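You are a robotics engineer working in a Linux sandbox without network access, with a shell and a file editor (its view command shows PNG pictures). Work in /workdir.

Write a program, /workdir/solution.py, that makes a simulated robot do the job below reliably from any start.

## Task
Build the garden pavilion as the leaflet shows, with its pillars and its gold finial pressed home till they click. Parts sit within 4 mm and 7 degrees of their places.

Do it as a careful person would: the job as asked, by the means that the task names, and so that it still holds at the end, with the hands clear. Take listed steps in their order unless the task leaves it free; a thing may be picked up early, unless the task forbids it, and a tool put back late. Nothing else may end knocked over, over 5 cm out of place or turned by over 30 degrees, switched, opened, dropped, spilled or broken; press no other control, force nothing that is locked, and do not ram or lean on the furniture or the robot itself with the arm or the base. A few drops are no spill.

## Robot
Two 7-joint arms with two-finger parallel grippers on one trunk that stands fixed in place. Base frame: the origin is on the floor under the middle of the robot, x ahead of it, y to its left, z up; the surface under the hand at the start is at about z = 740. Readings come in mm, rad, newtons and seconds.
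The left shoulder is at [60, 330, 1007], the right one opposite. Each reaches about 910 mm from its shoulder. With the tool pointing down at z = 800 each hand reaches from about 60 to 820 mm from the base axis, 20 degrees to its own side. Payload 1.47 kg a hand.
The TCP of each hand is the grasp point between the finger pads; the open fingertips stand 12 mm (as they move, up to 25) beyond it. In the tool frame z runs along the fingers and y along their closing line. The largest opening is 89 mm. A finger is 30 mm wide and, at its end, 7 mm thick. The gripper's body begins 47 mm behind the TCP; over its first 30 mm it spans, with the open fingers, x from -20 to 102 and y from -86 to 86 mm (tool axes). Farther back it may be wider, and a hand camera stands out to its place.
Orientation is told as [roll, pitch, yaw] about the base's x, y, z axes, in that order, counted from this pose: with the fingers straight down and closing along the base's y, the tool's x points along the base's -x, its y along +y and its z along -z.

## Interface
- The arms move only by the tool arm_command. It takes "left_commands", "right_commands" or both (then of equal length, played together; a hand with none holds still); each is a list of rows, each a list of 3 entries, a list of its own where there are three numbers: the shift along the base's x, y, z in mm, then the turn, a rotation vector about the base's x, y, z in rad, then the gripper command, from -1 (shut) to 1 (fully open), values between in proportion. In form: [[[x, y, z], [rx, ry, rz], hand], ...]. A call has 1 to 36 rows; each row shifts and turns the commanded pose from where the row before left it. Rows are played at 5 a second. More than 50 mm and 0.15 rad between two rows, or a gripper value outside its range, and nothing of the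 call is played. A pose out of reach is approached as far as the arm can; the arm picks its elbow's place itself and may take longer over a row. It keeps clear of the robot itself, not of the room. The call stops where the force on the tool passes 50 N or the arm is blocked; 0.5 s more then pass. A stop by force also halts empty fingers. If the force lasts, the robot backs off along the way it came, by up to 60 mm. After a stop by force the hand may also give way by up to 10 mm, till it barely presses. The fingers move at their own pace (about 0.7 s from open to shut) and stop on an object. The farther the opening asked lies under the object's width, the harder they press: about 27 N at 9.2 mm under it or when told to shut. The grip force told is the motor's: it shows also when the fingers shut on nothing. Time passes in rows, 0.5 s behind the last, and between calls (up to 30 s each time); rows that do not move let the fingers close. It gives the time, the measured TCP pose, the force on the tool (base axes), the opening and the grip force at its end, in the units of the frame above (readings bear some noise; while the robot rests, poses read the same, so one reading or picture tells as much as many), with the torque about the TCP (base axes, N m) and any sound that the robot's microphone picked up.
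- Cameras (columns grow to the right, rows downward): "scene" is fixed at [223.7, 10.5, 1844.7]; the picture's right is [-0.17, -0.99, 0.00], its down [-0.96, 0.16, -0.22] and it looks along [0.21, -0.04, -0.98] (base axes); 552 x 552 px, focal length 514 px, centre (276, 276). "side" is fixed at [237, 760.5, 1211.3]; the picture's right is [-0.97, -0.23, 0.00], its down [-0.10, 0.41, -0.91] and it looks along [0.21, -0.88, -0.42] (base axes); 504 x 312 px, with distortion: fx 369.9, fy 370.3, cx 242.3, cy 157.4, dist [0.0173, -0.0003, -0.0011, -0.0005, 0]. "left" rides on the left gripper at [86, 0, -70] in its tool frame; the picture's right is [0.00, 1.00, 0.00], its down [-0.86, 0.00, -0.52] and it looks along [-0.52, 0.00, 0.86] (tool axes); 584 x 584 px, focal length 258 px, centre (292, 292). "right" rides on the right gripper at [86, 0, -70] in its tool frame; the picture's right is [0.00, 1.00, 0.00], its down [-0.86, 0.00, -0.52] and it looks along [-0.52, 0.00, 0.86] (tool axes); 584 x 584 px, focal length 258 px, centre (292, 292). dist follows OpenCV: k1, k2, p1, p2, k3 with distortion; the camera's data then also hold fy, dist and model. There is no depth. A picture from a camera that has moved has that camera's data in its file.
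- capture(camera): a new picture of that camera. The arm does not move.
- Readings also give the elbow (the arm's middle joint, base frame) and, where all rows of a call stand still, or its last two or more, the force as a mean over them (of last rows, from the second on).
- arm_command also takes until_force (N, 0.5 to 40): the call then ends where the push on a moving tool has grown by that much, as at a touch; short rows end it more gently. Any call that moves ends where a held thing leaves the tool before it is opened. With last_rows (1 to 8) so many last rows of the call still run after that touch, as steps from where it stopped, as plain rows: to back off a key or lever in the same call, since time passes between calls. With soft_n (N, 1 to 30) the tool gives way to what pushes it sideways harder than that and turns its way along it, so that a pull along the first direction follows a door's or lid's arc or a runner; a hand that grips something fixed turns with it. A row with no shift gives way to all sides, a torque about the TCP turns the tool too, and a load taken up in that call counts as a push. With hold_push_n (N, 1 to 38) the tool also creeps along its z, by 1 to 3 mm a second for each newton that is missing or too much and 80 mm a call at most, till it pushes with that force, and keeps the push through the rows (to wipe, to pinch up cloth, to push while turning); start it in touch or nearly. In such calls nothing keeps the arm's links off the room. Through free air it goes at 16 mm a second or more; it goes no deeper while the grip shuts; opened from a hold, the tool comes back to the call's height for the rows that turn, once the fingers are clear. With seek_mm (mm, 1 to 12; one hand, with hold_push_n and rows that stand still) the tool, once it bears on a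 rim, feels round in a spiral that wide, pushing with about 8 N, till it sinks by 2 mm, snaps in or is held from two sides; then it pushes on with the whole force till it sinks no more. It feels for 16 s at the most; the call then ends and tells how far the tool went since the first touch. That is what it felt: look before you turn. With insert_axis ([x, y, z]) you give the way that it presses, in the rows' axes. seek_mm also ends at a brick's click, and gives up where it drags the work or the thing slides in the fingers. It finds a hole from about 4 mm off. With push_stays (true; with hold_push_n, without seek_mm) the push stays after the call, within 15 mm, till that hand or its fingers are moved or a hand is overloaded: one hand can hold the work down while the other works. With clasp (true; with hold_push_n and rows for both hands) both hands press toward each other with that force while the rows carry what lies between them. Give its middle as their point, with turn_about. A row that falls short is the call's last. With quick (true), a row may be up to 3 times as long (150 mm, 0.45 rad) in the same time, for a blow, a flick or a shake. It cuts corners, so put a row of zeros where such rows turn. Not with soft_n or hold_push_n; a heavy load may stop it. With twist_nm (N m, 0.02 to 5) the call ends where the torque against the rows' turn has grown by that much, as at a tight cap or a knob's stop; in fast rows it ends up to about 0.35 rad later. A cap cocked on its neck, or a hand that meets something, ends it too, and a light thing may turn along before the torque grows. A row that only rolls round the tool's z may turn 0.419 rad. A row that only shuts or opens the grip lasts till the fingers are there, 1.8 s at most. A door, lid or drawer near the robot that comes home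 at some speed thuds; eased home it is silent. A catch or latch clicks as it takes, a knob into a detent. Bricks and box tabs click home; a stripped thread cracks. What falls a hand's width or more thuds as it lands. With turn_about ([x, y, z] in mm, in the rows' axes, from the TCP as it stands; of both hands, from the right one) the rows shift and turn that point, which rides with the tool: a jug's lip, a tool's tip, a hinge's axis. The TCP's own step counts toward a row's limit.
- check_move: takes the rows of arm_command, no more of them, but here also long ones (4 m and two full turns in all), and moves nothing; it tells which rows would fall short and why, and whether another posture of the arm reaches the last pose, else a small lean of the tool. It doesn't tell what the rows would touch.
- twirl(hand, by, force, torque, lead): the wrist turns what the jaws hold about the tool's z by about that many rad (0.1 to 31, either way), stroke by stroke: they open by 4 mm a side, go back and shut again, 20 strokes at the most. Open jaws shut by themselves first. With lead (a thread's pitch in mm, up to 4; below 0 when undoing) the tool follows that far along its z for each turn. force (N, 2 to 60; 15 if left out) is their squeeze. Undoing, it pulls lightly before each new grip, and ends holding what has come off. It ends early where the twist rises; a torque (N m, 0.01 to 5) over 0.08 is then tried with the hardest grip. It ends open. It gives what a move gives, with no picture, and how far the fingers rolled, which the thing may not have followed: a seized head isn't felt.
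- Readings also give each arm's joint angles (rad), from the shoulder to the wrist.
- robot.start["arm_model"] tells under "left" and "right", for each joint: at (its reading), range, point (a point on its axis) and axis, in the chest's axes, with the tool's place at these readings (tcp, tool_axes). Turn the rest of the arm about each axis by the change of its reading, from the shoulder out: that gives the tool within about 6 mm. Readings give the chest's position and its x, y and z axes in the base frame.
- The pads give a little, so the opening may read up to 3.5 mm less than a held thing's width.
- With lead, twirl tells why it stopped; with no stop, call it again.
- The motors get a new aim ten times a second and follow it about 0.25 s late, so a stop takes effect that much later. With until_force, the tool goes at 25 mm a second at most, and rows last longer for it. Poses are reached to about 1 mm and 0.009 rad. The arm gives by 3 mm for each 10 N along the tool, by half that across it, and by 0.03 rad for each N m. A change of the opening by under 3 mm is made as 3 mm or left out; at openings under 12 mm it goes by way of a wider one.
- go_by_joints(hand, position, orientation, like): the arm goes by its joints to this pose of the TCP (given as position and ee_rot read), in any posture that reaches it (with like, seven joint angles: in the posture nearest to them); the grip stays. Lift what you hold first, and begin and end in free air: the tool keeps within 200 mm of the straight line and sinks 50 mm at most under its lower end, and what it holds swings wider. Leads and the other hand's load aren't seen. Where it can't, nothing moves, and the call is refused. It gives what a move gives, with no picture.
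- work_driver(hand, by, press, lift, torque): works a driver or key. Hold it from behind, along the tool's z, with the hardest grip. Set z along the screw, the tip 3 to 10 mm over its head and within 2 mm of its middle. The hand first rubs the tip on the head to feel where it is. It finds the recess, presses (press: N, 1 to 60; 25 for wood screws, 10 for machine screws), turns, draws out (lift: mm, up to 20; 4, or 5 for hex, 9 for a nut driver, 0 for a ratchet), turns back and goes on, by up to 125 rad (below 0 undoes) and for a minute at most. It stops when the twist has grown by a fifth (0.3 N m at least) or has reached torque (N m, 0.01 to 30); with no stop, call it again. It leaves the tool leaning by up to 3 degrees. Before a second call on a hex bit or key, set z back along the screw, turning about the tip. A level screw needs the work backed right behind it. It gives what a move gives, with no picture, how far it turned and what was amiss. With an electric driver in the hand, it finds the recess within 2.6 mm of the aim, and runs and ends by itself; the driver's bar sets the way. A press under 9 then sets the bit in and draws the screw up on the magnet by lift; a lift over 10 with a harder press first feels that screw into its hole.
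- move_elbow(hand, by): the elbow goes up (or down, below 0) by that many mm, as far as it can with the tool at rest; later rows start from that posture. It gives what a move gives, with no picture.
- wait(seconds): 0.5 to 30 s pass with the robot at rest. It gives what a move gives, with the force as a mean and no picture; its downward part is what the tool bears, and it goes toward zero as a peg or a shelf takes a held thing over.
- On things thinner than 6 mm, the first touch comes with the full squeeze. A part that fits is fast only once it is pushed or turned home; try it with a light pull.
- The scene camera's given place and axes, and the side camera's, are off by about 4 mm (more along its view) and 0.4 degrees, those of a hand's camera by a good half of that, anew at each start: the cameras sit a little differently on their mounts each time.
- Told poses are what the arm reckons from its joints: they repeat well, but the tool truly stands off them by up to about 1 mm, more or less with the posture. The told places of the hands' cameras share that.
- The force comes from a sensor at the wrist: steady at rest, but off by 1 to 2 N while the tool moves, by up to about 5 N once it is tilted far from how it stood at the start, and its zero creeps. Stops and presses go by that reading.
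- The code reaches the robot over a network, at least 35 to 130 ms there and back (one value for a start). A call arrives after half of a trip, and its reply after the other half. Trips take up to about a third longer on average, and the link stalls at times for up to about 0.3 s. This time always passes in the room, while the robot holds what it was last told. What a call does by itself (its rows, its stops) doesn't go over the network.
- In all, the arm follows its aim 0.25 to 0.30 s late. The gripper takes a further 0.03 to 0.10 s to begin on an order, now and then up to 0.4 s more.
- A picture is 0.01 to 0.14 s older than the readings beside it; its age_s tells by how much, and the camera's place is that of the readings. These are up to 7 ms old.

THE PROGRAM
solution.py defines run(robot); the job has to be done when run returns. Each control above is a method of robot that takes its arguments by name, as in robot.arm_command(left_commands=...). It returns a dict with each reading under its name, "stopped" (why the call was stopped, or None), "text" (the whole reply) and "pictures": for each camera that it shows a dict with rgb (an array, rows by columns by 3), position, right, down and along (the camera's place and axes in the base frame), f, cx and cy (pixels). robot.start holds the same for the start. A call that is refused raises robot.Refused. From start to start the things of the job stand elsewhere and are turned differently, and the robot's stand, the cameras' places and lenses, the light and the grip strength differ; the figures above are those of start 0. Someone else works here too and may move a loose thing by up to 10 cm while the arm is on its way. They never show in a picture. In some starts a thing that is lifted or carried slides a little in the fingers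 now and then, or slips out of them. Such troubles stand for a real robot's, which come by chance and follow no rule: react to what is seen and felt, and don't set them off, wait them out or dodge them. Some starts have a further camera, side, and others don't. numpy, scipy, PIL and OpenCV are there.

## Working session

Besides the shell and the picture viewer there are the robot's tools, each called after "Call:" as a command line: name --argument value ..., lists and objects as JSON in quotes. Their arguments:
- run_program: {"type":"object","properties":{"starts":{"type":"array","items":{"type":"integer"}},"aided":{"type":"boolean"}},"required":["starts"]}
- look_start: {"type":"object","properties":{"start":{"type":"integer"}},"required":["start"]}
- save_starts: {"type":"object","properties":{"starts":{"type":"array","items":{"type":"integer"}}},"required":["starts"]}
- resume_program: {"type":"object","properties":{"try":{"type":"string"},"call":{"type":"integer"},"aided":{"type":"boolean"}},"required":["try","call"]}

Start 0 reads:
clock: 0.0
left_position: [362.2, 149.5, 1083.0]
left_ee_rot: [0.002, 0.0, 0.002]
left_contact_force: [0.0, 0.0, 0.0]
left_moment: [0.0, 0.0, 0.0]
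left_opening: 88.7
left_grip_force: 0.2
left_joint angles: [1.075, -0.475, -0.41, 2.117, -0.187, 1.466, -2.414]
left_elbow: [35.1, 419.9, 1289.9]
right_position: [529.8, -272.3, 1001.8]
right_ee_rot: [0.0, -0.002, -0.002]
right_contact_force: [0.0, 0.0, 0.0]
right_moment: [0.0, 0.0, 0.0]
right_opening: 88.7
right_grip_force: 0.0
right_joint angles: [-1.365, 0.421, 1.682, 1.932, -0.436, 1.285, -2.681]
right_elbow: [133.9, -431.1, 1277.1]
chest position: [-0.0, -0.0, 1007.0]
chest axes: [[1.0, -0.0002, 0.0], [0.0002, 1.0, 0.0], [0.0, 0.0, 1.0]]
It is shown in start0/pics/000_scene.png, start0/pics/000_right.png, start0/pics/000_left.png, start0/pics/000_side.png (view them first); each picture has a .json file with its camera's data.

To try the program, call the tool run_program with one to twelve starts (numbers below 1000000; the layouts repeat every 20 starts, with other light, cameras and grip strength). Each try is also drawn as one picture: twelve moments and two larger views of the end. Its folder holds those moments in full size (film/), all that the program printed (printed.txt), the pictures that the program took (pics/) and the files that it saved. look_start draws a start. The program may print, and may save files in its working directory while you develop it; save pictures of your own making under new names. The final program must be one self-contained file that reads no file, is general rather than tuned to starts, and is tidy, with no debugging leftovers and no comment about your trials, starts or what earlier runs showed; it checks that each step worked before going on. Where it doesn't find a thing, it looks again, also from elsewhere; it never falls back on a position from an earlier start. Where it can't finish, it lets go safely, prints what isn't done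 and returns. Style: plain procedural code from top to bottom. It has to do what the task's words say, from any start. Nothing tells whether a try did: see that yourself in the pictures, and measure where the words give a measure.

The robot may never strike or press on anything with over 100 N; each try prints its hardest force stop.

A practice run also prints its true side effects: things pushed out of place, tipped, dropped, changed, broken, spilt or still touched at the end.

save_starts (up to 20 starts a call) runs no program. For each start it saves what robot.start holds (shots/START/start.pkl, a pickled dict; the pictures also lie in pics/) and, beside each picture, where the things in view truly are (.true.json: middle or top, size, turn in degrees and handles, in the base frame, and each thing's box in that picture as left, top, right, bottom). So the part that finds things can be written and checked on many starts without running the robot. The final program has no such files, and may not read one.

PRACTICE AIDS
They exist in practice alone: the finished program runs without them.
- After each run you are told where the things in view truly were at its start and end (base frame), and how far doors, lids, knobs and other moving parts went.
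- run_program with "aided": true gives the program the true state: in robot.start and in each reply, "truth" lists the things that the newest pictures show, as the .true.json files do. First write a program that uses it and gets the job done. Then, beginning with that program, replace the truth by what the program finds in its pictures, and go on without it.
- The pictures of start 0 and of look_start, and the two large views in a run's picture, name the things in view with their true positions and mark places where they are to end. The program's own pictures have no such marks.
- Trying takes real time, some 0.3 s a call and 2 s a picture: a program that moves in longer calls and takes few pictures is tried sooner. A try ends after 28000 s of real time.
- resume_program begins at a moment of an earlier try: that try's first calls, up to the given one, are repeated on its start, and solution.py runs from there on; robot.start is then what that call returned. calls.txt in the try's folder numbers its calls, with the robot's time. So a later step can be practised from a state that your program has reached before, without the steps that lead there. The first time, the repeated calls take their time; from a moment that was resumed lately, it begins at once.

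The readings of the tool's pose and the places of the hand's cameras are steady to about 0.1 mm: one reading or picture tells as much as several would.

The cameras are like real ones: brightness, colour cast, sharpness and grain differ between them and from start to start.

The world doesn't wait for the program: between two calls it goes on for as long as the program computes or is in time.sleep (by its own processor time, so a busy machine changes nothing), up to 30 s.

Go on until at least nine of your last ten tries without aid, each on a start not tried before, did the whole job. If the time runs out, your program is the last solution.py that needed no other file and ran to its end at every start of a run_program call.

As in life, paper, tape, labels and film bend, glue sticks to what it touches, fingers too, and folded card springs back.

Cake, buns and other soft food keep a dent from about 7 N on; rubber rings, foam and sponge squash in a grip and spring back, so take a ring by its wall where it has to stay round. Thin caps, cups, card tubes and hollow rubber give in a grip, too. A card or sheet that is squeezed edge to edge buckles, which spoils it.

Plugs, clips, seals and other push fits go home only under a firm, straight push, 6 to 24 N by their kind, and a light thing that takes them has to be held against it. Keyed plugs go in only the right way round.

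```bash
cd /workdir; ls -laR . | head -50; cat start0/pics/*.json; nproc; python3 -V; pip list 2>/dev/null
```

```text
.:
total 16
drwxr-xr-x  4 agent agent 4096 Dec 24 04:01 .
drwxr-xr-x 22 root  root  4096 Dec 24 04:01 ..
drwxr-xr-x  2 agent agent 4096 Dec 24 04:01 pics
drwxr-xr-x  3 agent agent 4096 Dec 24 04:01 start0

./pics:
total 8
drwxr-xr-x 2 agent agent 4096 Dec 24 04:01 .
drwxr-xr-x 4 agent agent 4096 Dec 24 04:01 ..

./start0:
total 12
drwxr-xr-x 3 agent agent 4096 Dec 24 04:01 .
drwxr-xr-x 4 agent agent 4096 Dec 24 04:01 ..
drwxr-xr-x 2 agent agent 4096 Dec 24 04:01 pics

./start0/pics:
total 1572
drwxr-xr-x 2 agent agent   4096 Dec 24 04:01 .
drwxr-xr-x 3 agent agent   4096 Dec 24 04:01 ..
-rw-r--r-- 1 agent agent    194 Jan  1  1970 000_left.json
-rw-r--r-- 1 agent agent 404515 Jan  1  1970 000_left.png
-rw-r--r-- 1 agent agent    195 Jan  1  1970 000_right.json
-rw-r--r-- 1 agent agent 431427 Jan  1  1970 000_right.png
-rw-r--r-- 1 agent agent    196 Jan  1  1970 000_scene.json
-rw-r--r-- 1 agent agent 479402 Jan  1  1970 000_scene.png
-rw-r--r-- 1 agent agent    277 Jan  1  1970 000_side.json
-rw-r--r-- 1 agent agent 259051 Jan  1  1970 000_side.png
{"position": [276.0, 149.7, 1153.4], "right": [-0.0014, 1.0, -0.0001], "down": [0.8559, 0.0013, 0.5171], "along": [0.5171, 0.0006, -0.8559], "f": 258.2, "cx": 292.0, "cy": 292.0, "age_s": 0.027}{"position": [445.2, -273.0, 1071.4], "right": [0.0017, 1.0, -0.0002], "down": [0.8556, -0.0013, 0.5178], "along": [0.5178, -0.001, -0.8556], "f": 258.2, "cx": 292.0, "cy": 292.0, "age_s": 0.048}{"position": [223.7, 10.5, 1844.7], "right": [-0.1685, -0.9857, 0.0], "down": [-0.9622, 0.1645, -0.2172], "along": [0.2141, -0.0366, -0.9761], "f": 513.7, "cx": 276.0, "cy": 276.0, "age_s": 0.039}{"position": [237.0, 760.5, 1211.3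], "right": [-0.9721, -0.2345, 0.0], "down": [-0.0993, 0.4116, -0.9059], "along": [0.2124, -0.8807, -0.4234], "f": 369.9, "cx": 242.3, "cy": 157.4, "fy": 370.3, "dist": [0.0173, -0.0003, -0.0011, -0.0005, 0], "model": "radial", "age_s": 0.048}2
Python 3.13.15
```

View /workdir/start0/pics/000_scene.png

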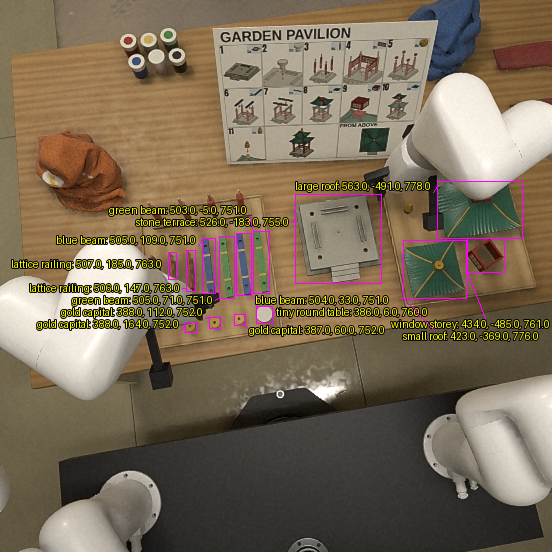

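View /workdir/start0/pics/000_right.png

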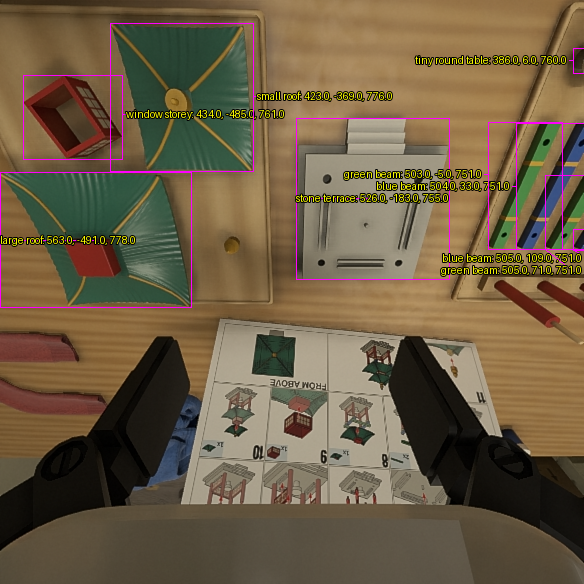

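View /workdir/start0/pics/000_left.png

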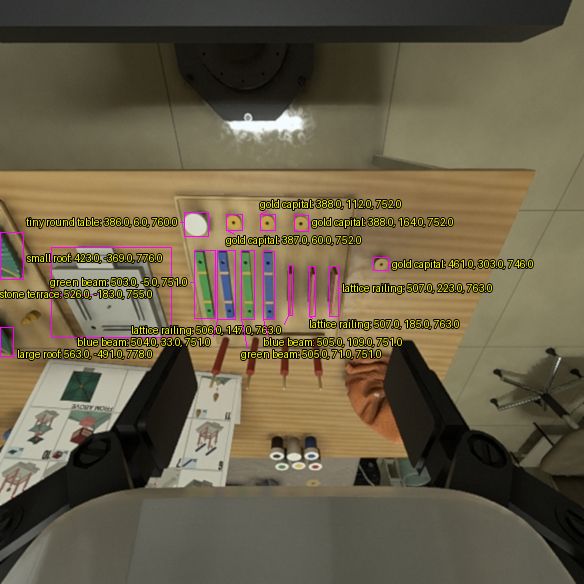

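View /workdir/start0/pics/000_side.png

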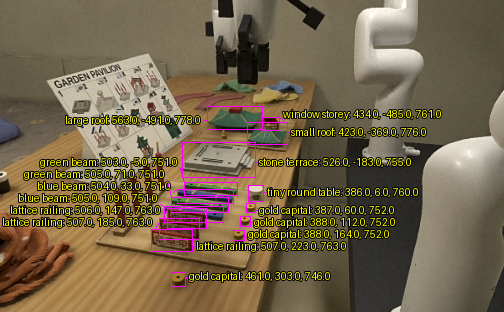

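Call:
save_starts --starts '[0,1,2,3,4,5,6,7,8,9,10,11,12,13,14,15,16,17,18,19]'

```text
shots/0: start.pkl, pics/000_scene.true.json, pics/000_right.true.json, pics/000_left.true.json, pics/000_side.true.json
shots/1: start.pkl, pics/000_scene.true.json, pics/000_right.true.json, pics/000_left.true.json, pics/000_side.true.json
shots/2: start.pkl, pics/000_scene.true.json, pics/000_right.true.json, pics/000_left.true.json, pics/000_side.true.json
shots/3: start.pkl, pics/000_scene.true.json, pics/000_right.true.json, pics/000_left.true.json, pics/000_side.true.json
shots/4: start.pkl, pics/000_scene.true.json, pics/000_right.true.json, pics/000_left.true.json, pics/000_side.true.json
shots/5: start.pkl, pics/000_scene.true.json, pics/000_right.true.json, pics/000_left.true.json, pics/000_side.true.json
shots/6: start.pkl, pics/000_scene.true.json, pics/000_right.true.json, pics/000_left.true.json, pics/000_side.true.json
shots/7: start.pkl, pics/000_scene.true.json, pics/000_right.true.json, pics/000_left.true.json, pics/000_side.true.json
shots/8: start.pkl, pics/000_scene.true.json, pics/000_right.true.json, pics/000_left.true.json, pics/000_side.true.json
shots/9: start.pkl, pics/000_scene.true.json, pics/000_right.true.json, pics/000_left.true.json, pics/000_side.true.json
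shots/10: start.pkl, pics/000_scene.true.json, pics/000_right.true.json, pics/000_left.true.json, pics/000_side.true.json
shots/11: start.pkl, pics/000_scene.true.json, pics/000_right.true.json, pics/000_left.true.json, pics/000_side.true.json
shots/12: start.pkl, pics/000_scene.true.json, pics/000_right.true.json, pics/000_left.true.json, pics/000_side.true.json
shots/13: start.pkl, pics/000_scene.true.json, pics/000_right.true.json, pics/000_left.true.json, pics/000_side.true.json
shots/14: start.pkl, pics/000_scene.true.json, pics/000_right.true.json, pics/000_left.true.json, pics/000_side.true.json
shots/15: start.pkl, pics/000_scene.true.json, pics/000_right.true.json, pics/000_left.true.json, pics/000_side.true.json
shots/16: start.pkl, pics/000_scene.true.json, pics/000_right.true.json, pics/000_left.true.json, pics/000_side.true.json
shots/17: start.pkl, pics/000_scene.true.json, pics/000_right.true.json, pics/000_left.true.json, pics/000_side.true.json
shots/18: start.pkl, pics/000_scene.true.json, pics/000_right.true.json, pics/000_left.true.json, pics/000_side.true.json
shots/19: start.pkl, pics/000_scene.true.json, pics/000_right.true.json, pics/000_left.true.json, pics/000_side.true.json
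```

```bash
cd /workdir; ls -R shots | head -40; cat shots/0/pics/*scene*.true.json; python3 -c "
import cv2,scipy,numpy;print(cv2.__version__,scipy.__version__,numpy.__version__)"; free -g
```

```text
shots:
0
1
10
11
12
13
14
15
16
17
18
19
2
3
4
5
6
7
8
9

shots/0:
pics
start.pkl

shots/0/pics:
000_left.json
000_left.png
000_left.true.json
000_right.json
000_right.png
000_right.true.json
000_scene.json
000_scene.png
000_scene.true.json
000_side.json
000_side.png
000_side.true.json

{"time_s": 0.0, "things": [{"name": "stone terrace", "centre": [526.0, -183.0, 755.0], "size": [164.0, 188.0, 31.0], "yaw": -90.0, "tilt": 0, "foot_top_z": [740.0, 771.0], "box": [295, 194, 381, 283]}, {"name": "tiny round table", "centre": [386.0, 6.0, 760.0], "size": [34.0, 34.0, 28.0], "yaw": -91.0, "tilt": 0, "foot_top_z": [746.0, 774.0], "box": [256, 306, 272, 323]}, {"name": "gold capital", "centre": [461.0, 303.0, 746.0], "size": [21.0, 21.0, 12.0], "yaw": -139.0, "tilt": 0, "foot_top_z": [740.0, 752.0]}, {"name": "gold capital", "centre": [388.0, 164.0, 752.0], "size": [21.0, 21.0, 12.0], "yaw": -91.0, "tilt": 0, "foot_top_z": [746.0, 758.0], "box": [185, 322, 196, 332]}, {"name": "gold capital", "centre": [388.0, 112.0, 752.0], "size": [21.0, 21.0, 12.0], "yaw": -91.0, "tilt": 0, "foot_top_z": [746.0, 758.0], "box": [209, 317, 220, 328]}, {"name": "gold capital", "centre": [387.0, 60.0, 752.0], "size": [21.0, 21.0, 12.0], "yaw": -91.0, "tilt": 0, "foot_top_z": [746.0, 758.0], "box": [234, 314, 245, 325]}, {"name": "lattice railing", "centre": [507.0, 223.0, 763.0], "size": [83.0, 5.0, 34.0], "yaw": -1.0, "tilt": 0, "foot_top_z": [746.0, 780.0]}, {"name": "lattice railing", "centre": [507.0, 185.0, 763.0], "size": [83.0, 5.0, 34.0], "yaw": -1.0, "tilt": 0, "foot_top_z": [746.0, 780.0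], "box": [168, 252, 176, 279]}, {"name": "lattice railing", "centre": [506.0, 147.0, 763.0], "size": [83.0, 5.0, 34.0], "yaw": -1.0, "tilt": 0, "foot_top_z": [746.0, 780.0], "box": [186, 250, 195, 291]}, {"name": "blue beam", "centre": [505.0, 109.0, 751.0], "size": [136.0, 14.0, 11.0], "yaw": -1.0, "tilt": 0, "foot_top_z": [746.0, 757.0], "box": [202, 238, 215, 293]}, {"name": "blue beam", "centre": [504.0, 33.0, 751.0], "size": [136.0, 14.0, 11.0], "yaw": -1.0, "tilt": 0, "foot_top_z": [746.0, 757.0], "box": [236, 233, 251, 295]}, {"name": "green beam", "centre": [505.0, 71.0, 751.0], "size": [136.0, 14.0, 11.0], "yaw": -1.0, "tilt": 0, "foot_top_z": [746.0, 757.0], "box": [219, 236, 234, 298]}, {"name": "green beam", "centre": [503.0, -5.0, 751.0], "size": [136.0, 14.0, 11.0], "yaw": -1.0, "tilt": 0, "foot_top_z": [746.0, 757.0], "box": [253, 231, 269, 293]}, {"name": "large roof", "centre": [563.0, -491.0, 778.0], "size": [164.0, 164.0, 65.0], "yaw": -91.0, "tilt": 0, "foot_top_z": [746.0, 811.0], "box": [437, 181, 522, 238]}, {"name": "window storey", "centre": [434.0, -485.0, 761.0], "size": [50.0, 50.0, 30.0], "yaw": -157.0, "tilt": 0, "foot_top_z": [746.0, 776.0], "box": [467, 238, 504, 272]}, {"name": "small roof", "centre": [423.0, -369.0, 776.0], "size": [112.0, 112.0, 60.0], "yaw": -91.0, "tilt": 0, "foot_top_z": [746.0, 806.0], "box": [403, 240, 466, 298]}]}4.12.0 1.16.1 2.3.5
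               total        used        free      shared  buff/cache   available
Mem:               3           0           3           0           0           3
Swap:              0           0           0
```

```bash
cd /workdir; cat > show.py <<'E'
import pickle,json,glob,numpy as np,cv2
s=pickle.load(open('shots/0/start.pkl','rb'))
for k,v in s.items():
    if k!='pictures': print(k,repr(v))
    else:
        for c,p in v.items(): print(c,{a:(b if a!='rgb' else b.shape) for a,b in p.items()})
ims=[]
for i in range(20):
    s=pickle.load(open(f'shots/{i}/start.pkl','rb'))
    print(i,list(s['pictures']),s['left_position'],s['right_position'],s['left_ee_rot'],s['right_ee_rot'],s['chest position'], s['pictures']['scene']['position'],s['pictures']['scene']['rgb'].shape,s['pictures']['left']['rgb'].shape,s['pictures']['left']['f'])
    ims.append(s['pictures']['scene']['rgb'])
for j in range(5):
    m=[cv2.resize(x,(828,828),interpolation=cv2.INTER_CUBIC) for x in ims[4*j:4*j+4]]
    cv2.imwrite(f'/tmp/sc{j}.png',np.vstack([np.hstack(m[:2]),np.hstack(m[2:])])[:,:,::-1])
E
python3 show.py
```

```text
stopped None
text 'clock: 0.0\nleft_position: [362.2, 149.5, 1083.0]\nleft_ee_rot: [0.002, 0.0, 0.002]\nleft_contact_force: [0.0, 0.0, 0.0]\nleft_moment: [0.0, 0.0, 0.0]\nleft_opening: 88.7\nleft_grip_force: 0.2\nleft_joint angles: [1.075, -0.475, -0.41, 2.117, -0.187, 1.466, -2.414]\nleft_elbow: [35.1, 419.9, 1289.9]\nright_position: [529.8, -272.3, 1001.8]\nright_ee_rot: [0.0, -0.002, -0.002]\nright_contact_force: [0.0, 0.0, 0.0]\nright_moment: [0.0, 0.0, 0.0]\nright_opening: 88.7\nright_grip_force: 0.0\nright_joint angles: [-1.365, 0.421, 1.682, 1.932, -0.436, 1.285, -2.681]\nright_elbow: [133.9, -431.1, 1277.1]\nchest position: [-0.0, -0.0, 1007.0]\nchest axes: [[1.0, -0.0002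, 0.0], [0.0002, 1.0, 0.0], [0.0, 0.0, 1.0]]'
clock 0.0
left_position [362.2, 149.5, 1083.0]
left_ee_rot [0.002, 0.0, 0.002]
left_contact_force [0.0, 0.0, 0.0]
left_moment [0.0, 0.0, 0.0]
left_opening 88.7
left_grip_force 0.2
left_joint angles [1.075, -0.475, -0.41, 2.117, -0.187, 1.466, -2.414]
left_elbow [35.1, 419.9, 1289.9]
right_position [529.8, -272.3, 1001.8]
right_ee_rot [0.0, -0.002, -0.002]
right_contact_force [0.0, 0.0, 0.0]
right_moment [0.0, 0.0, 0.0]
right_opening 88.7
right_grip_force 0.0
right_joint angles [-1.365, 0.421, 1.682, 1.932, -0.436, 1.285, -2.681]
right_elbow [133.9, -431.1, 1277.1]
chest position [-0.0, -0.0, 1007.0]
chest axes [[1.0, -0.0002, 0.0], [0.0002, 1.0, 0.0], [0.0, 0.0, 1.0]]
scene {'position': array([ 223.7,   10.5, 1844.7]), 'right': array([-0.1685, -0.9857,  0.    ]), 'down': array([-0.9622,  0.1645, -0.2172]), 'along': array([ 0.2141, -0.0366, -0.9761]), 'f': 513.7, 'cx': 276.0, 'cy': 276.0, 'age_s': 0.039, 'rgb': (552, 552, 3)}
right {'position': array([ 445.2, -273. , 1071.4]), 'right': array([ 1.7e-03,  1.0e+00, -2.0e-04]), 'down': array([ 0.8556, -0.0013,  0.5178]), 'along': array([ 0.5178, -0.001 , -0.8556]), 'f': 258.2, 'cx': 292.0, 'cy': 292.0, 'age_s': 0.048, 'rgb': (584, 584, 3)}
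left {'position': array([ 276. ,  149.7, 1153.4]), 'right': array([-1.4e-03,  1.0e+00, -1.0e-04]), 'down': array([0.8559, 0.0013, 0.5171]), 'along': array([ 5.171e-01,  6.000e-04, -8.559e-01]), 'f': 258.2, 'cx': 292.0, 'cy': 292.0, 'age_s': 0.027, 'rgb': (584, 584, 3)}
side {'position': array([ 237. ,  760.5, 1211.3]), 'right': array([-0.9721, -0.2345,  0.    ]), 'down': array([-0.0993,  0.4116, -0.9059]), 'along': array([ 0.2124, -0.8807, -0.4234]), 'f': 369.9, 'cx': 242.3, 'cy': 157.4, 'fy': 370.3, 'dist': array([ 0.0173, -0.0003, -0.0011, -0.0005,  0.    ]), 'model': 'radial', 'age_s': 0.048, 'rgb': (312, 504, 3)}
arm_model {'left': {'at': [1.0753, -0.47525, -0.4105, 2.11778, -0.18605, 1.4666, -2.41414], 'range': [[-3.05433, 3.05433], [-2.02458, 2.05949], [-3.05433, 3.05433], [-0.05236, 3.15905], [-3.05433, 3.05433], [-1.65806, 3.10669], [-3.05433, 3.05433]], 'point': [[60.0, 330.0, 0.0], [60.0, 330.0, 0.0], [-3.8, 448.0, 260.5], [35.0, 420.3, 282.5], [305.3, 199.7, 322.7], [305.3, 199.7, 322.7], [362.2, 149.3, 225.7]], 'axis': [[0.0, 0.0, -1.0], [0.8797, 0.4755, 0.0], [0.2176, -0.4026, -0.8891], [0.6378, 0.7482, -0.1827], [-0.7442, 0.6598, 0.104], [0.6635, 0.7482, 0.0013], [-0.0008, -0.001, 1.0]], 'slides': [False, False, False, False, False, False, False], 'tcp': [362.3, 149.5, 75.9], 'tool_axes': [[-1.0, -0.0019, -0.0008], [-0.0019, 1.0, 0.001], [0.0008, 0.001, -1.0]]}, 'right': {'at': [-1.36415, 0.42097, 1.68267, 1.93208, -0.43686, 1.28509, -2.68117], 'range': [[-3.05433, 3.05433], [-2.02458, 2.05949], [-3.05433, 3.05433], [-0.05236, 3.15905], [-3.05433, 3.05433], [-1.65806, 3.10669], [-3.05433, 3.05433]], 'point': [[60.0, -330.0, 0.0], [60.0, -330.0, 0.0], [84.6, -447.2, 267.4], [134.5, -431.2, 269.8], [461.4, -306.2, 241.3], [461.4, -306.2, 241.3], [529.7, -272.4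, 144.5]], 'axis': [[0.0, 0.0, 1.0], [0.9787, 0.2052, 0.0], [0.0839, -0.3999, 0.9127], [-0.2954, 0.8648, 0.4061], [0.8606, 0.4254, -0.28], [-0.4432, 0.8964, -0.0001], [0.0017, 0.0007, -1.0]], 'slides': [False, False, False, False, False, False, False], 'tcp': [530.0, -272.3, -5.3], 'tool_axes': [[-1.0, 0.0013, -0.0017], [0.0013, 1.0, 0.0007], [0.0017, 0.0007, -1.0]]}}
0 ['scene', 'right', 'left', 'side'] [362.2, 149.5, 1083.0] [529.8, -272.3, 1001.8] [0.002, 0.0, 0.002] [0.0, -0.002, -0.002] [-0.0, -0.0, 1007.0] [ 223.7   10.5 1844.7] (552, 552, 3) (584, 584, 3) 258.2
1 ['scene', 'right', 'left', 'side'] [409.4, 215.5, 1038.7] [433.3, -162.9, 1055.2] [0.0, 0.0, -0.002] [0.0, -0.002, 0.0] [0.0, -0.1, 1007.1] [ 600.6  -50.4 1868.1] (552, 552, 3) (584, 584, 3) 258.2
2 ['scene', 'right', 'left', 'side'] [403.4, 226.2, 1080.2] [475.3, -134.9, 1008.5] [0.0, 0.0, 0.0] [0.0, 0.0, 0.0] [0.2, 0.1, 1007.0] [ 219.5  -72.6 2184.4] (552, 552, 3) (584, 584, 3) 258.2
3 ['scene', 'right', 'left', 'side'] [391.1, 247.4, 1086.3] [526.3, -101.6, 983.2] [0.0, -0.002, 0.0] [0.0, 0.0, 0.0] [0.1, 0.0, 1007.2] [-177.4   57.3 2125.8] (552, 552, 3) (584, 584, 3) 258.2
4 ['scene', 'right', 'left', 'side'] [437.2, 248.3, 1048.6] [443.6, -131.7, 1062.4] [-0.002, 0.0, 0.0] [0.0, 0.0, 0.0] [0.2, 0.0, 1007.1] [ 933.1  -48.8 2171.1] (552, 552, 3) (584, 584, 3) 258.2
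5 ['scene', 'right', 'left', 'side'] [432.2, 166.6, 1016.6] [399.9, -232.6, 1078.1] [0.0, 0.0, 0.002] [-0.002, 0.0, 0.0] [0.1, -0.1, 1007.2] [ 813.2  -46.7 1796. ] (552, 552, 3) (584, 584, 3) 258.2
6 ['scene', 'right', 'left', 'side'] [398.8, 236.4, 1078.4] [389.2, -44.4, 1060.4] [0.0, -0.005, -0.002] [0.0, 0.0, 0.0] [0.0, 0.1, 1007.0] [ 630.7  -49.9 2201.2] (552, 552, 3) (584, 584, 3) 258.2
7 ['scene', 'right', 'left', 'side'] [420.6, 194.4, 1015.4] [441.9, -137.6, 1039.9] [0.0, -0.002, 0.0] [-0.002, 0.0, 0.0] [-0.2, -0.0, 1007.0] [ 663.8  -14.2 1895.1] (552, 552, 3) (584, 584, 3) 258.2
8 ['scene', 'right', 'left', 'side'] [385.0, 256.7, 1079.1] [448.0, -117.0, 1004.4] [0.0, 0.0, 0.0] [-0.003, 0.002, 0.0] [0.0, -0.0, 1006.8] [ 236.8 -181.1 1835.8] (552, 552, 3) (584, 584, 3) 258.2
9 ['scene', 'right', 'left', 'side'] [406.4, 221.4, 1070.1] [434.3, -159.7, 1033.6] [0.0, 0.0, 0.0] [0.0, 0.0, 0.0] [-0.2, -0.1, 1006.9] [ 679.5  -89.6 2237.9] (552, 552, 3) (584, 584, 3) 258.2
10 ['scene', 'right', 'left', 'side'] [418.5, 198.8, 1068.1] [462.2, -230.2, 1004.2] [0.001, -0.003, -0.002] [0.0, 0.0, 0.0] [0.0, 0.0, 1006.9] [-174.5  -66.2 2098.3] (552, 552, 3) (584, 584, 3) 258.2
11 ['scene', 'right', 'left', 'side'] [392.1, 246.0, 1093.0] [383.9, -76.9, 1080.8] [0.002, 0.0, -0.004] [0.0, 0.0, 0.0] [-0.0, 0.1, 1007.0] [  65.1 -264.2 2123.9] (552, 552, 3) (584, 584, 3) 258.2
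12 ['scene', 'right', 'left', 'side'] [410.7, 213.0, 1077.8] [420.8, -192.9, 1028.0] [0.0, 0.0, 0.0] [0.0, 0.0, 0.0] [-0.0, -0.0, 1006.9] [  37.4   20.6 1830.9] (552, 552, 3) (584, 584, 3) 258.2
13 ['scene', 'right', 'left', 'side'] [360.9, 152.3, 1092.7] [424.2, -184.2, 1008.9] [-0.002, -0.002, 0.0] [0.0, 0.0, 0.0] [-0.1, -0.0, 1006.9] [ -11.8 -166.2 1808.2] (552, 552, 3) (584, 584, 3) 258.2
14 ['scene', 'right', 'left', 'side'] [499.8, 436.9, 1085.9] [389.1, -43.6, 1088.6] [0.0, 0.0, 0.0] [0.0, 0.0, 0.0] [-0.1, 0.0, 1007.0] [ 6.795e+02 -2.000e-01  1.801e+03] (552, 552, 3) (584, 584, 3) 258.2
15 ['scene', 'right', 'left', 'side'] [456.0, 195.6, 1059.2] [437.7, -151.1, 1062.7] [0.0, 0.0, 0.0] [0.0, -0.002, -0.002] [-0.3, -0.0, 1007.1] [  60.5 -263.5 2159.9] (552, 552, 3) (584, 584, 3) 258.2
16 ['scene', 'right', 'left', 'side'] [425.3, 182.9, 1056.0] [439.8, -147.2, 1067.5] [0.0, 0.0, 0.0] [0.0, -0.004, -0.003] [0.0, 0.1, 1006.9] [ 155.  -392.  1839.3] (552, 552, 3) (584, 584, 3) 258.2
17 ['scene', 'right', 'left', 'side'] [375.7, 270.4, 1093.0] [476.5, -131.1, 990.1] [0.0, 0.002, 0.0] [0.002, -0.001, 0.0] [0.1, 0.1, 1007.1] [ 397.  -127.3 2233.6] (552, 552, 3) (584, 584, 3) 258.2
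18 ['scene', 'right', 'left', 'side'] [446.3, 122.5, 1000.9] [412.4, -210.1, 1024.9] [0.0, 0.0, 0.0] [0.0, 0.0, 0.0] [0.2, 0.0, 1006.8] [  18.  -405.  2154.4] (552, 552, 3) (584, 584, 3) 258.2
19 ['scene', 'right', 'left', 'side'] [418.4, 197.6, 1060.9] [423.9, -185.4, 1072.7] [0.0, 0.0, -0.002] [0.0, -0.002, 0.0] [0.1, -0.0, 1006.9] [ -16.5   22.6 1814.9] (552, 552, 3) (584, 584, 3) 258.2
```

View /tmp/sc0.png

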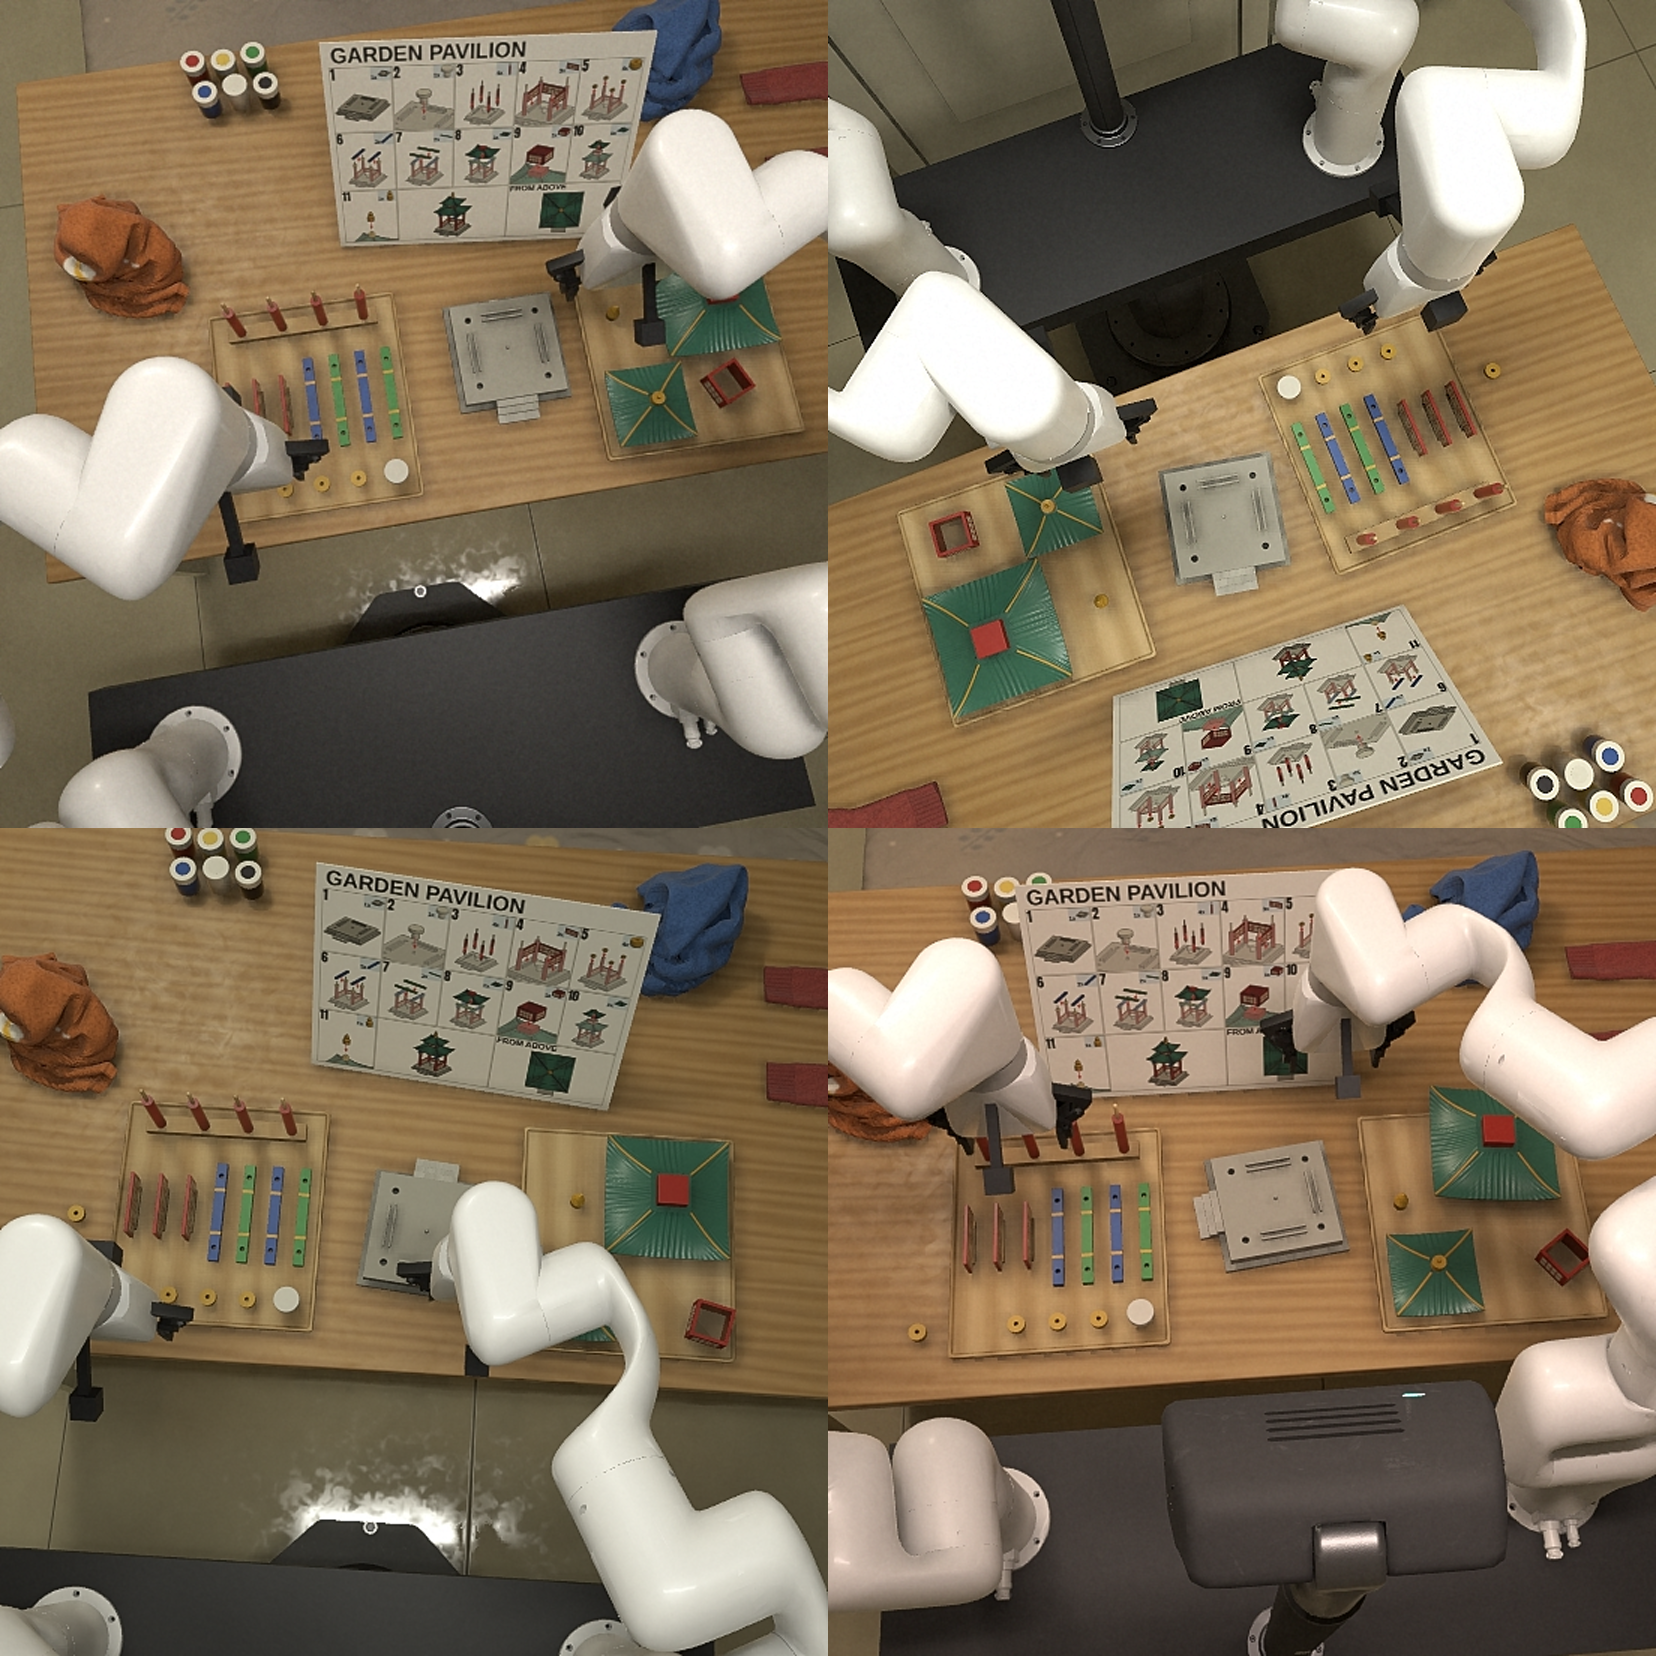

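```bash
cd /workdir; cat > tr.py <<'E'
import json,glob
def truth(i):
    d={}
    for f in glob.glob(f'/workdir/shots/{i}/pics/*.true.json'):
        for t in json.load(open(f))['things']:
            d[(t['name'],tuple(t.get('centre',t.get('top'))))]=t
    return [d[k] for k in sorted(d)]
if __name__=='__main__':
    sizes={}
    for i in range(20):
        T=truth(i)
        for t in T:
            sizes.setdefault(t['name'],set()).add((tuple(t['size']),tuple(t['foot_top_z']),t['tilt'],tuple(k for k in t if k not in('name','centre','size','yaw','tilt','foot_top_z','box'))))
        print(i,' | '.join(f"{t['name'].split()[0][:5]} {t['centre'][0]:.0f},{t['centre'][1]:.0f},{t['yaw']:.0f}" for t in T if t['name'] in('stone terrace','window storey','large roof','small roof','tiny round table','gold finial') or (t['name']=='gold capital' and t['foot_top_z'][0]<743) or 'pillar' in t['name']))
    for k,v in sizes.items(): print(k,v)
E
python3 tr.py; python3 -c "
import pickle,cv2,numpy as np
ims=[pickle.load(open(f'shots/{i}/start.pkl','rb'))['pictures']['scene']['rgb'] for i in range(4,20)]
ims=[cv2.resize(x,(480,480),interpolation=cv2.INTER_AREA) for x in ims]
cv2.imwrite('/tmp/a.png',np.vstack([np.hstack(ims[4*j:4*j+4]) for j in range(4)])[:,:,::-1])"
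```

```text
0 gold 461,303,-139 | large 563,-491,-91 | small 423,-369,-91 | stone 526,-183,-90 | tiny 386,6,-91 | windo 434,-485,-157
1 gold 484,390,-136 | large 578,-398,-92 | small 440,-273,-92 | stone 551,-57,79 | tiny 402,99,-90 | windo 424,-415,-92
2 gold 602,396,-58 | large 666,-397,-90 | small 525,-276,-90 | stone 613,-79,84 | tiny 497,100,-90 | windo 500,-456,-15
3 gold 301,432,-169 | large 506,-329,-95 | small 331,-228,-90 | stone 446,-22,-173 | tiny 301,149,-90 | windo 340,-398,-54
4 gold 393,429,100 | large 615,-375,10 | small 431,-228,-90 | stone 512,-26,-99 | tiny 397,150,-90 | windo 464,-356,25
5 gold 479,320,86 | large 553,-493,-89 | small 409,-375,-89 | stone 557,-156,89 | tiny 397,0,-90 | windo 392,-559,83
6 gold 364,422,2 | large 554,-356,-87 | small 406,-243,-87 | stone 497,-25,-81 | tiny 397,150,-90 | windo 422,-352,23
7 gold 402,412,162 | large 614,-422,91 | small 429,-277,-89 | stone 490,-63,82 | tiny 388,98,-90 | windo 421,-447,-172
8 large 517,-357,-87 | small 368,-246,-87 | stone 444,-23,105 | tiny 340,144,-86 | windo 345,-370,-15
9 gold 337,452,-149 | large 520,-412,-92 | small 331,-278,-90 | stone 469,-74,-88 | tiny 297,100,-90 | windo 317,-432,135
10 large 462,-460,-88 | small 316,-345,-88 | stone 369,-116,-176 | tiny 291,43,-89 | windo 310,-488,-88
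11 large 566,-357,-86 | small 416,-247,-86 | stone 474,-36,178 | tiny 376,156,-91 | windo 406,-414,-71
12 gold 311,356,104 | large 460,-439,-86 | small 310,-330,-86 | stone 345,-91,-93 | tiny 297,50,-90 | windo 319,-464,167
13 gold 394,307,132 | large 471,-501,-84 | small 317,-397,-84 | stone 403,-162,-71 | tiny 294,0,-91 | windo 322,-539,-84
14 large 510,-297,-91 | small 370,-174,-91 | stone 526,37,-80 | tiny 341,208,-92 | windo 370,-291,7
15 gold 545,387,-118 | large 575,-416,-94 | small 441,-286,-94 | stone 563,-78,-70 | tiny 397,100,-90 | windo 393,-454,-103
16 gold 369,376,-16 | large 561,-451,-5 | small 383,-337,-90 | stone 469,-117,-78 | tiny 335,49,-89 | windo 372,-479,-90
17 gold 495,485,-80 | large 523,-348,-90 | small 381,-228,-90 | stone 437,-26,166 | tiny 347,150,-90 | windo 368,-395,22
18 large 628,-506,86 | small 449,-370,-91 | stone 508,-170,-102 | tiny 380,-1,-90 | windo 459,-529,-28
19 gold 310,331,-39 | large 479,-447,-82 | small 321,-349,-82 | stone 371,-115,-104 | tiny 297,50,-90 | windo 331,-491,-82
blue beam {((136.0, 14.0, 11.0), (746.0, 757.0), 0, ())}
gold capital {((21.0, 21.0, 12.0), (746.0, 758.0), 0, ()), ((21.0, 21.0, 12.0), (740.0, 752.0), 0, ())}
green beam {((136.0, 14.0, 11.0), (746.0, 757.0), 0, ())}
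large roof {((164.0, 164.0, 65.0), (746.0, 811.0), 0, ())}
lattice railing {((83.0, 5.0, 34.0), (746.0, 780.0), 0, ())}
small roof {((112.0, 112.0, 60.0), (746.0, 806.0), 0, ())}
stone terrace {((164.0, 188.0, 31.0), (740.0, 771.0), 0, ())}
tiny round table {((34.0, 34.0, 28.0), (746.0, 774.0), 0, ())}
window storey {((50.0, 50.0, 30.0), (746.0, 776.0), 0, ())}
```

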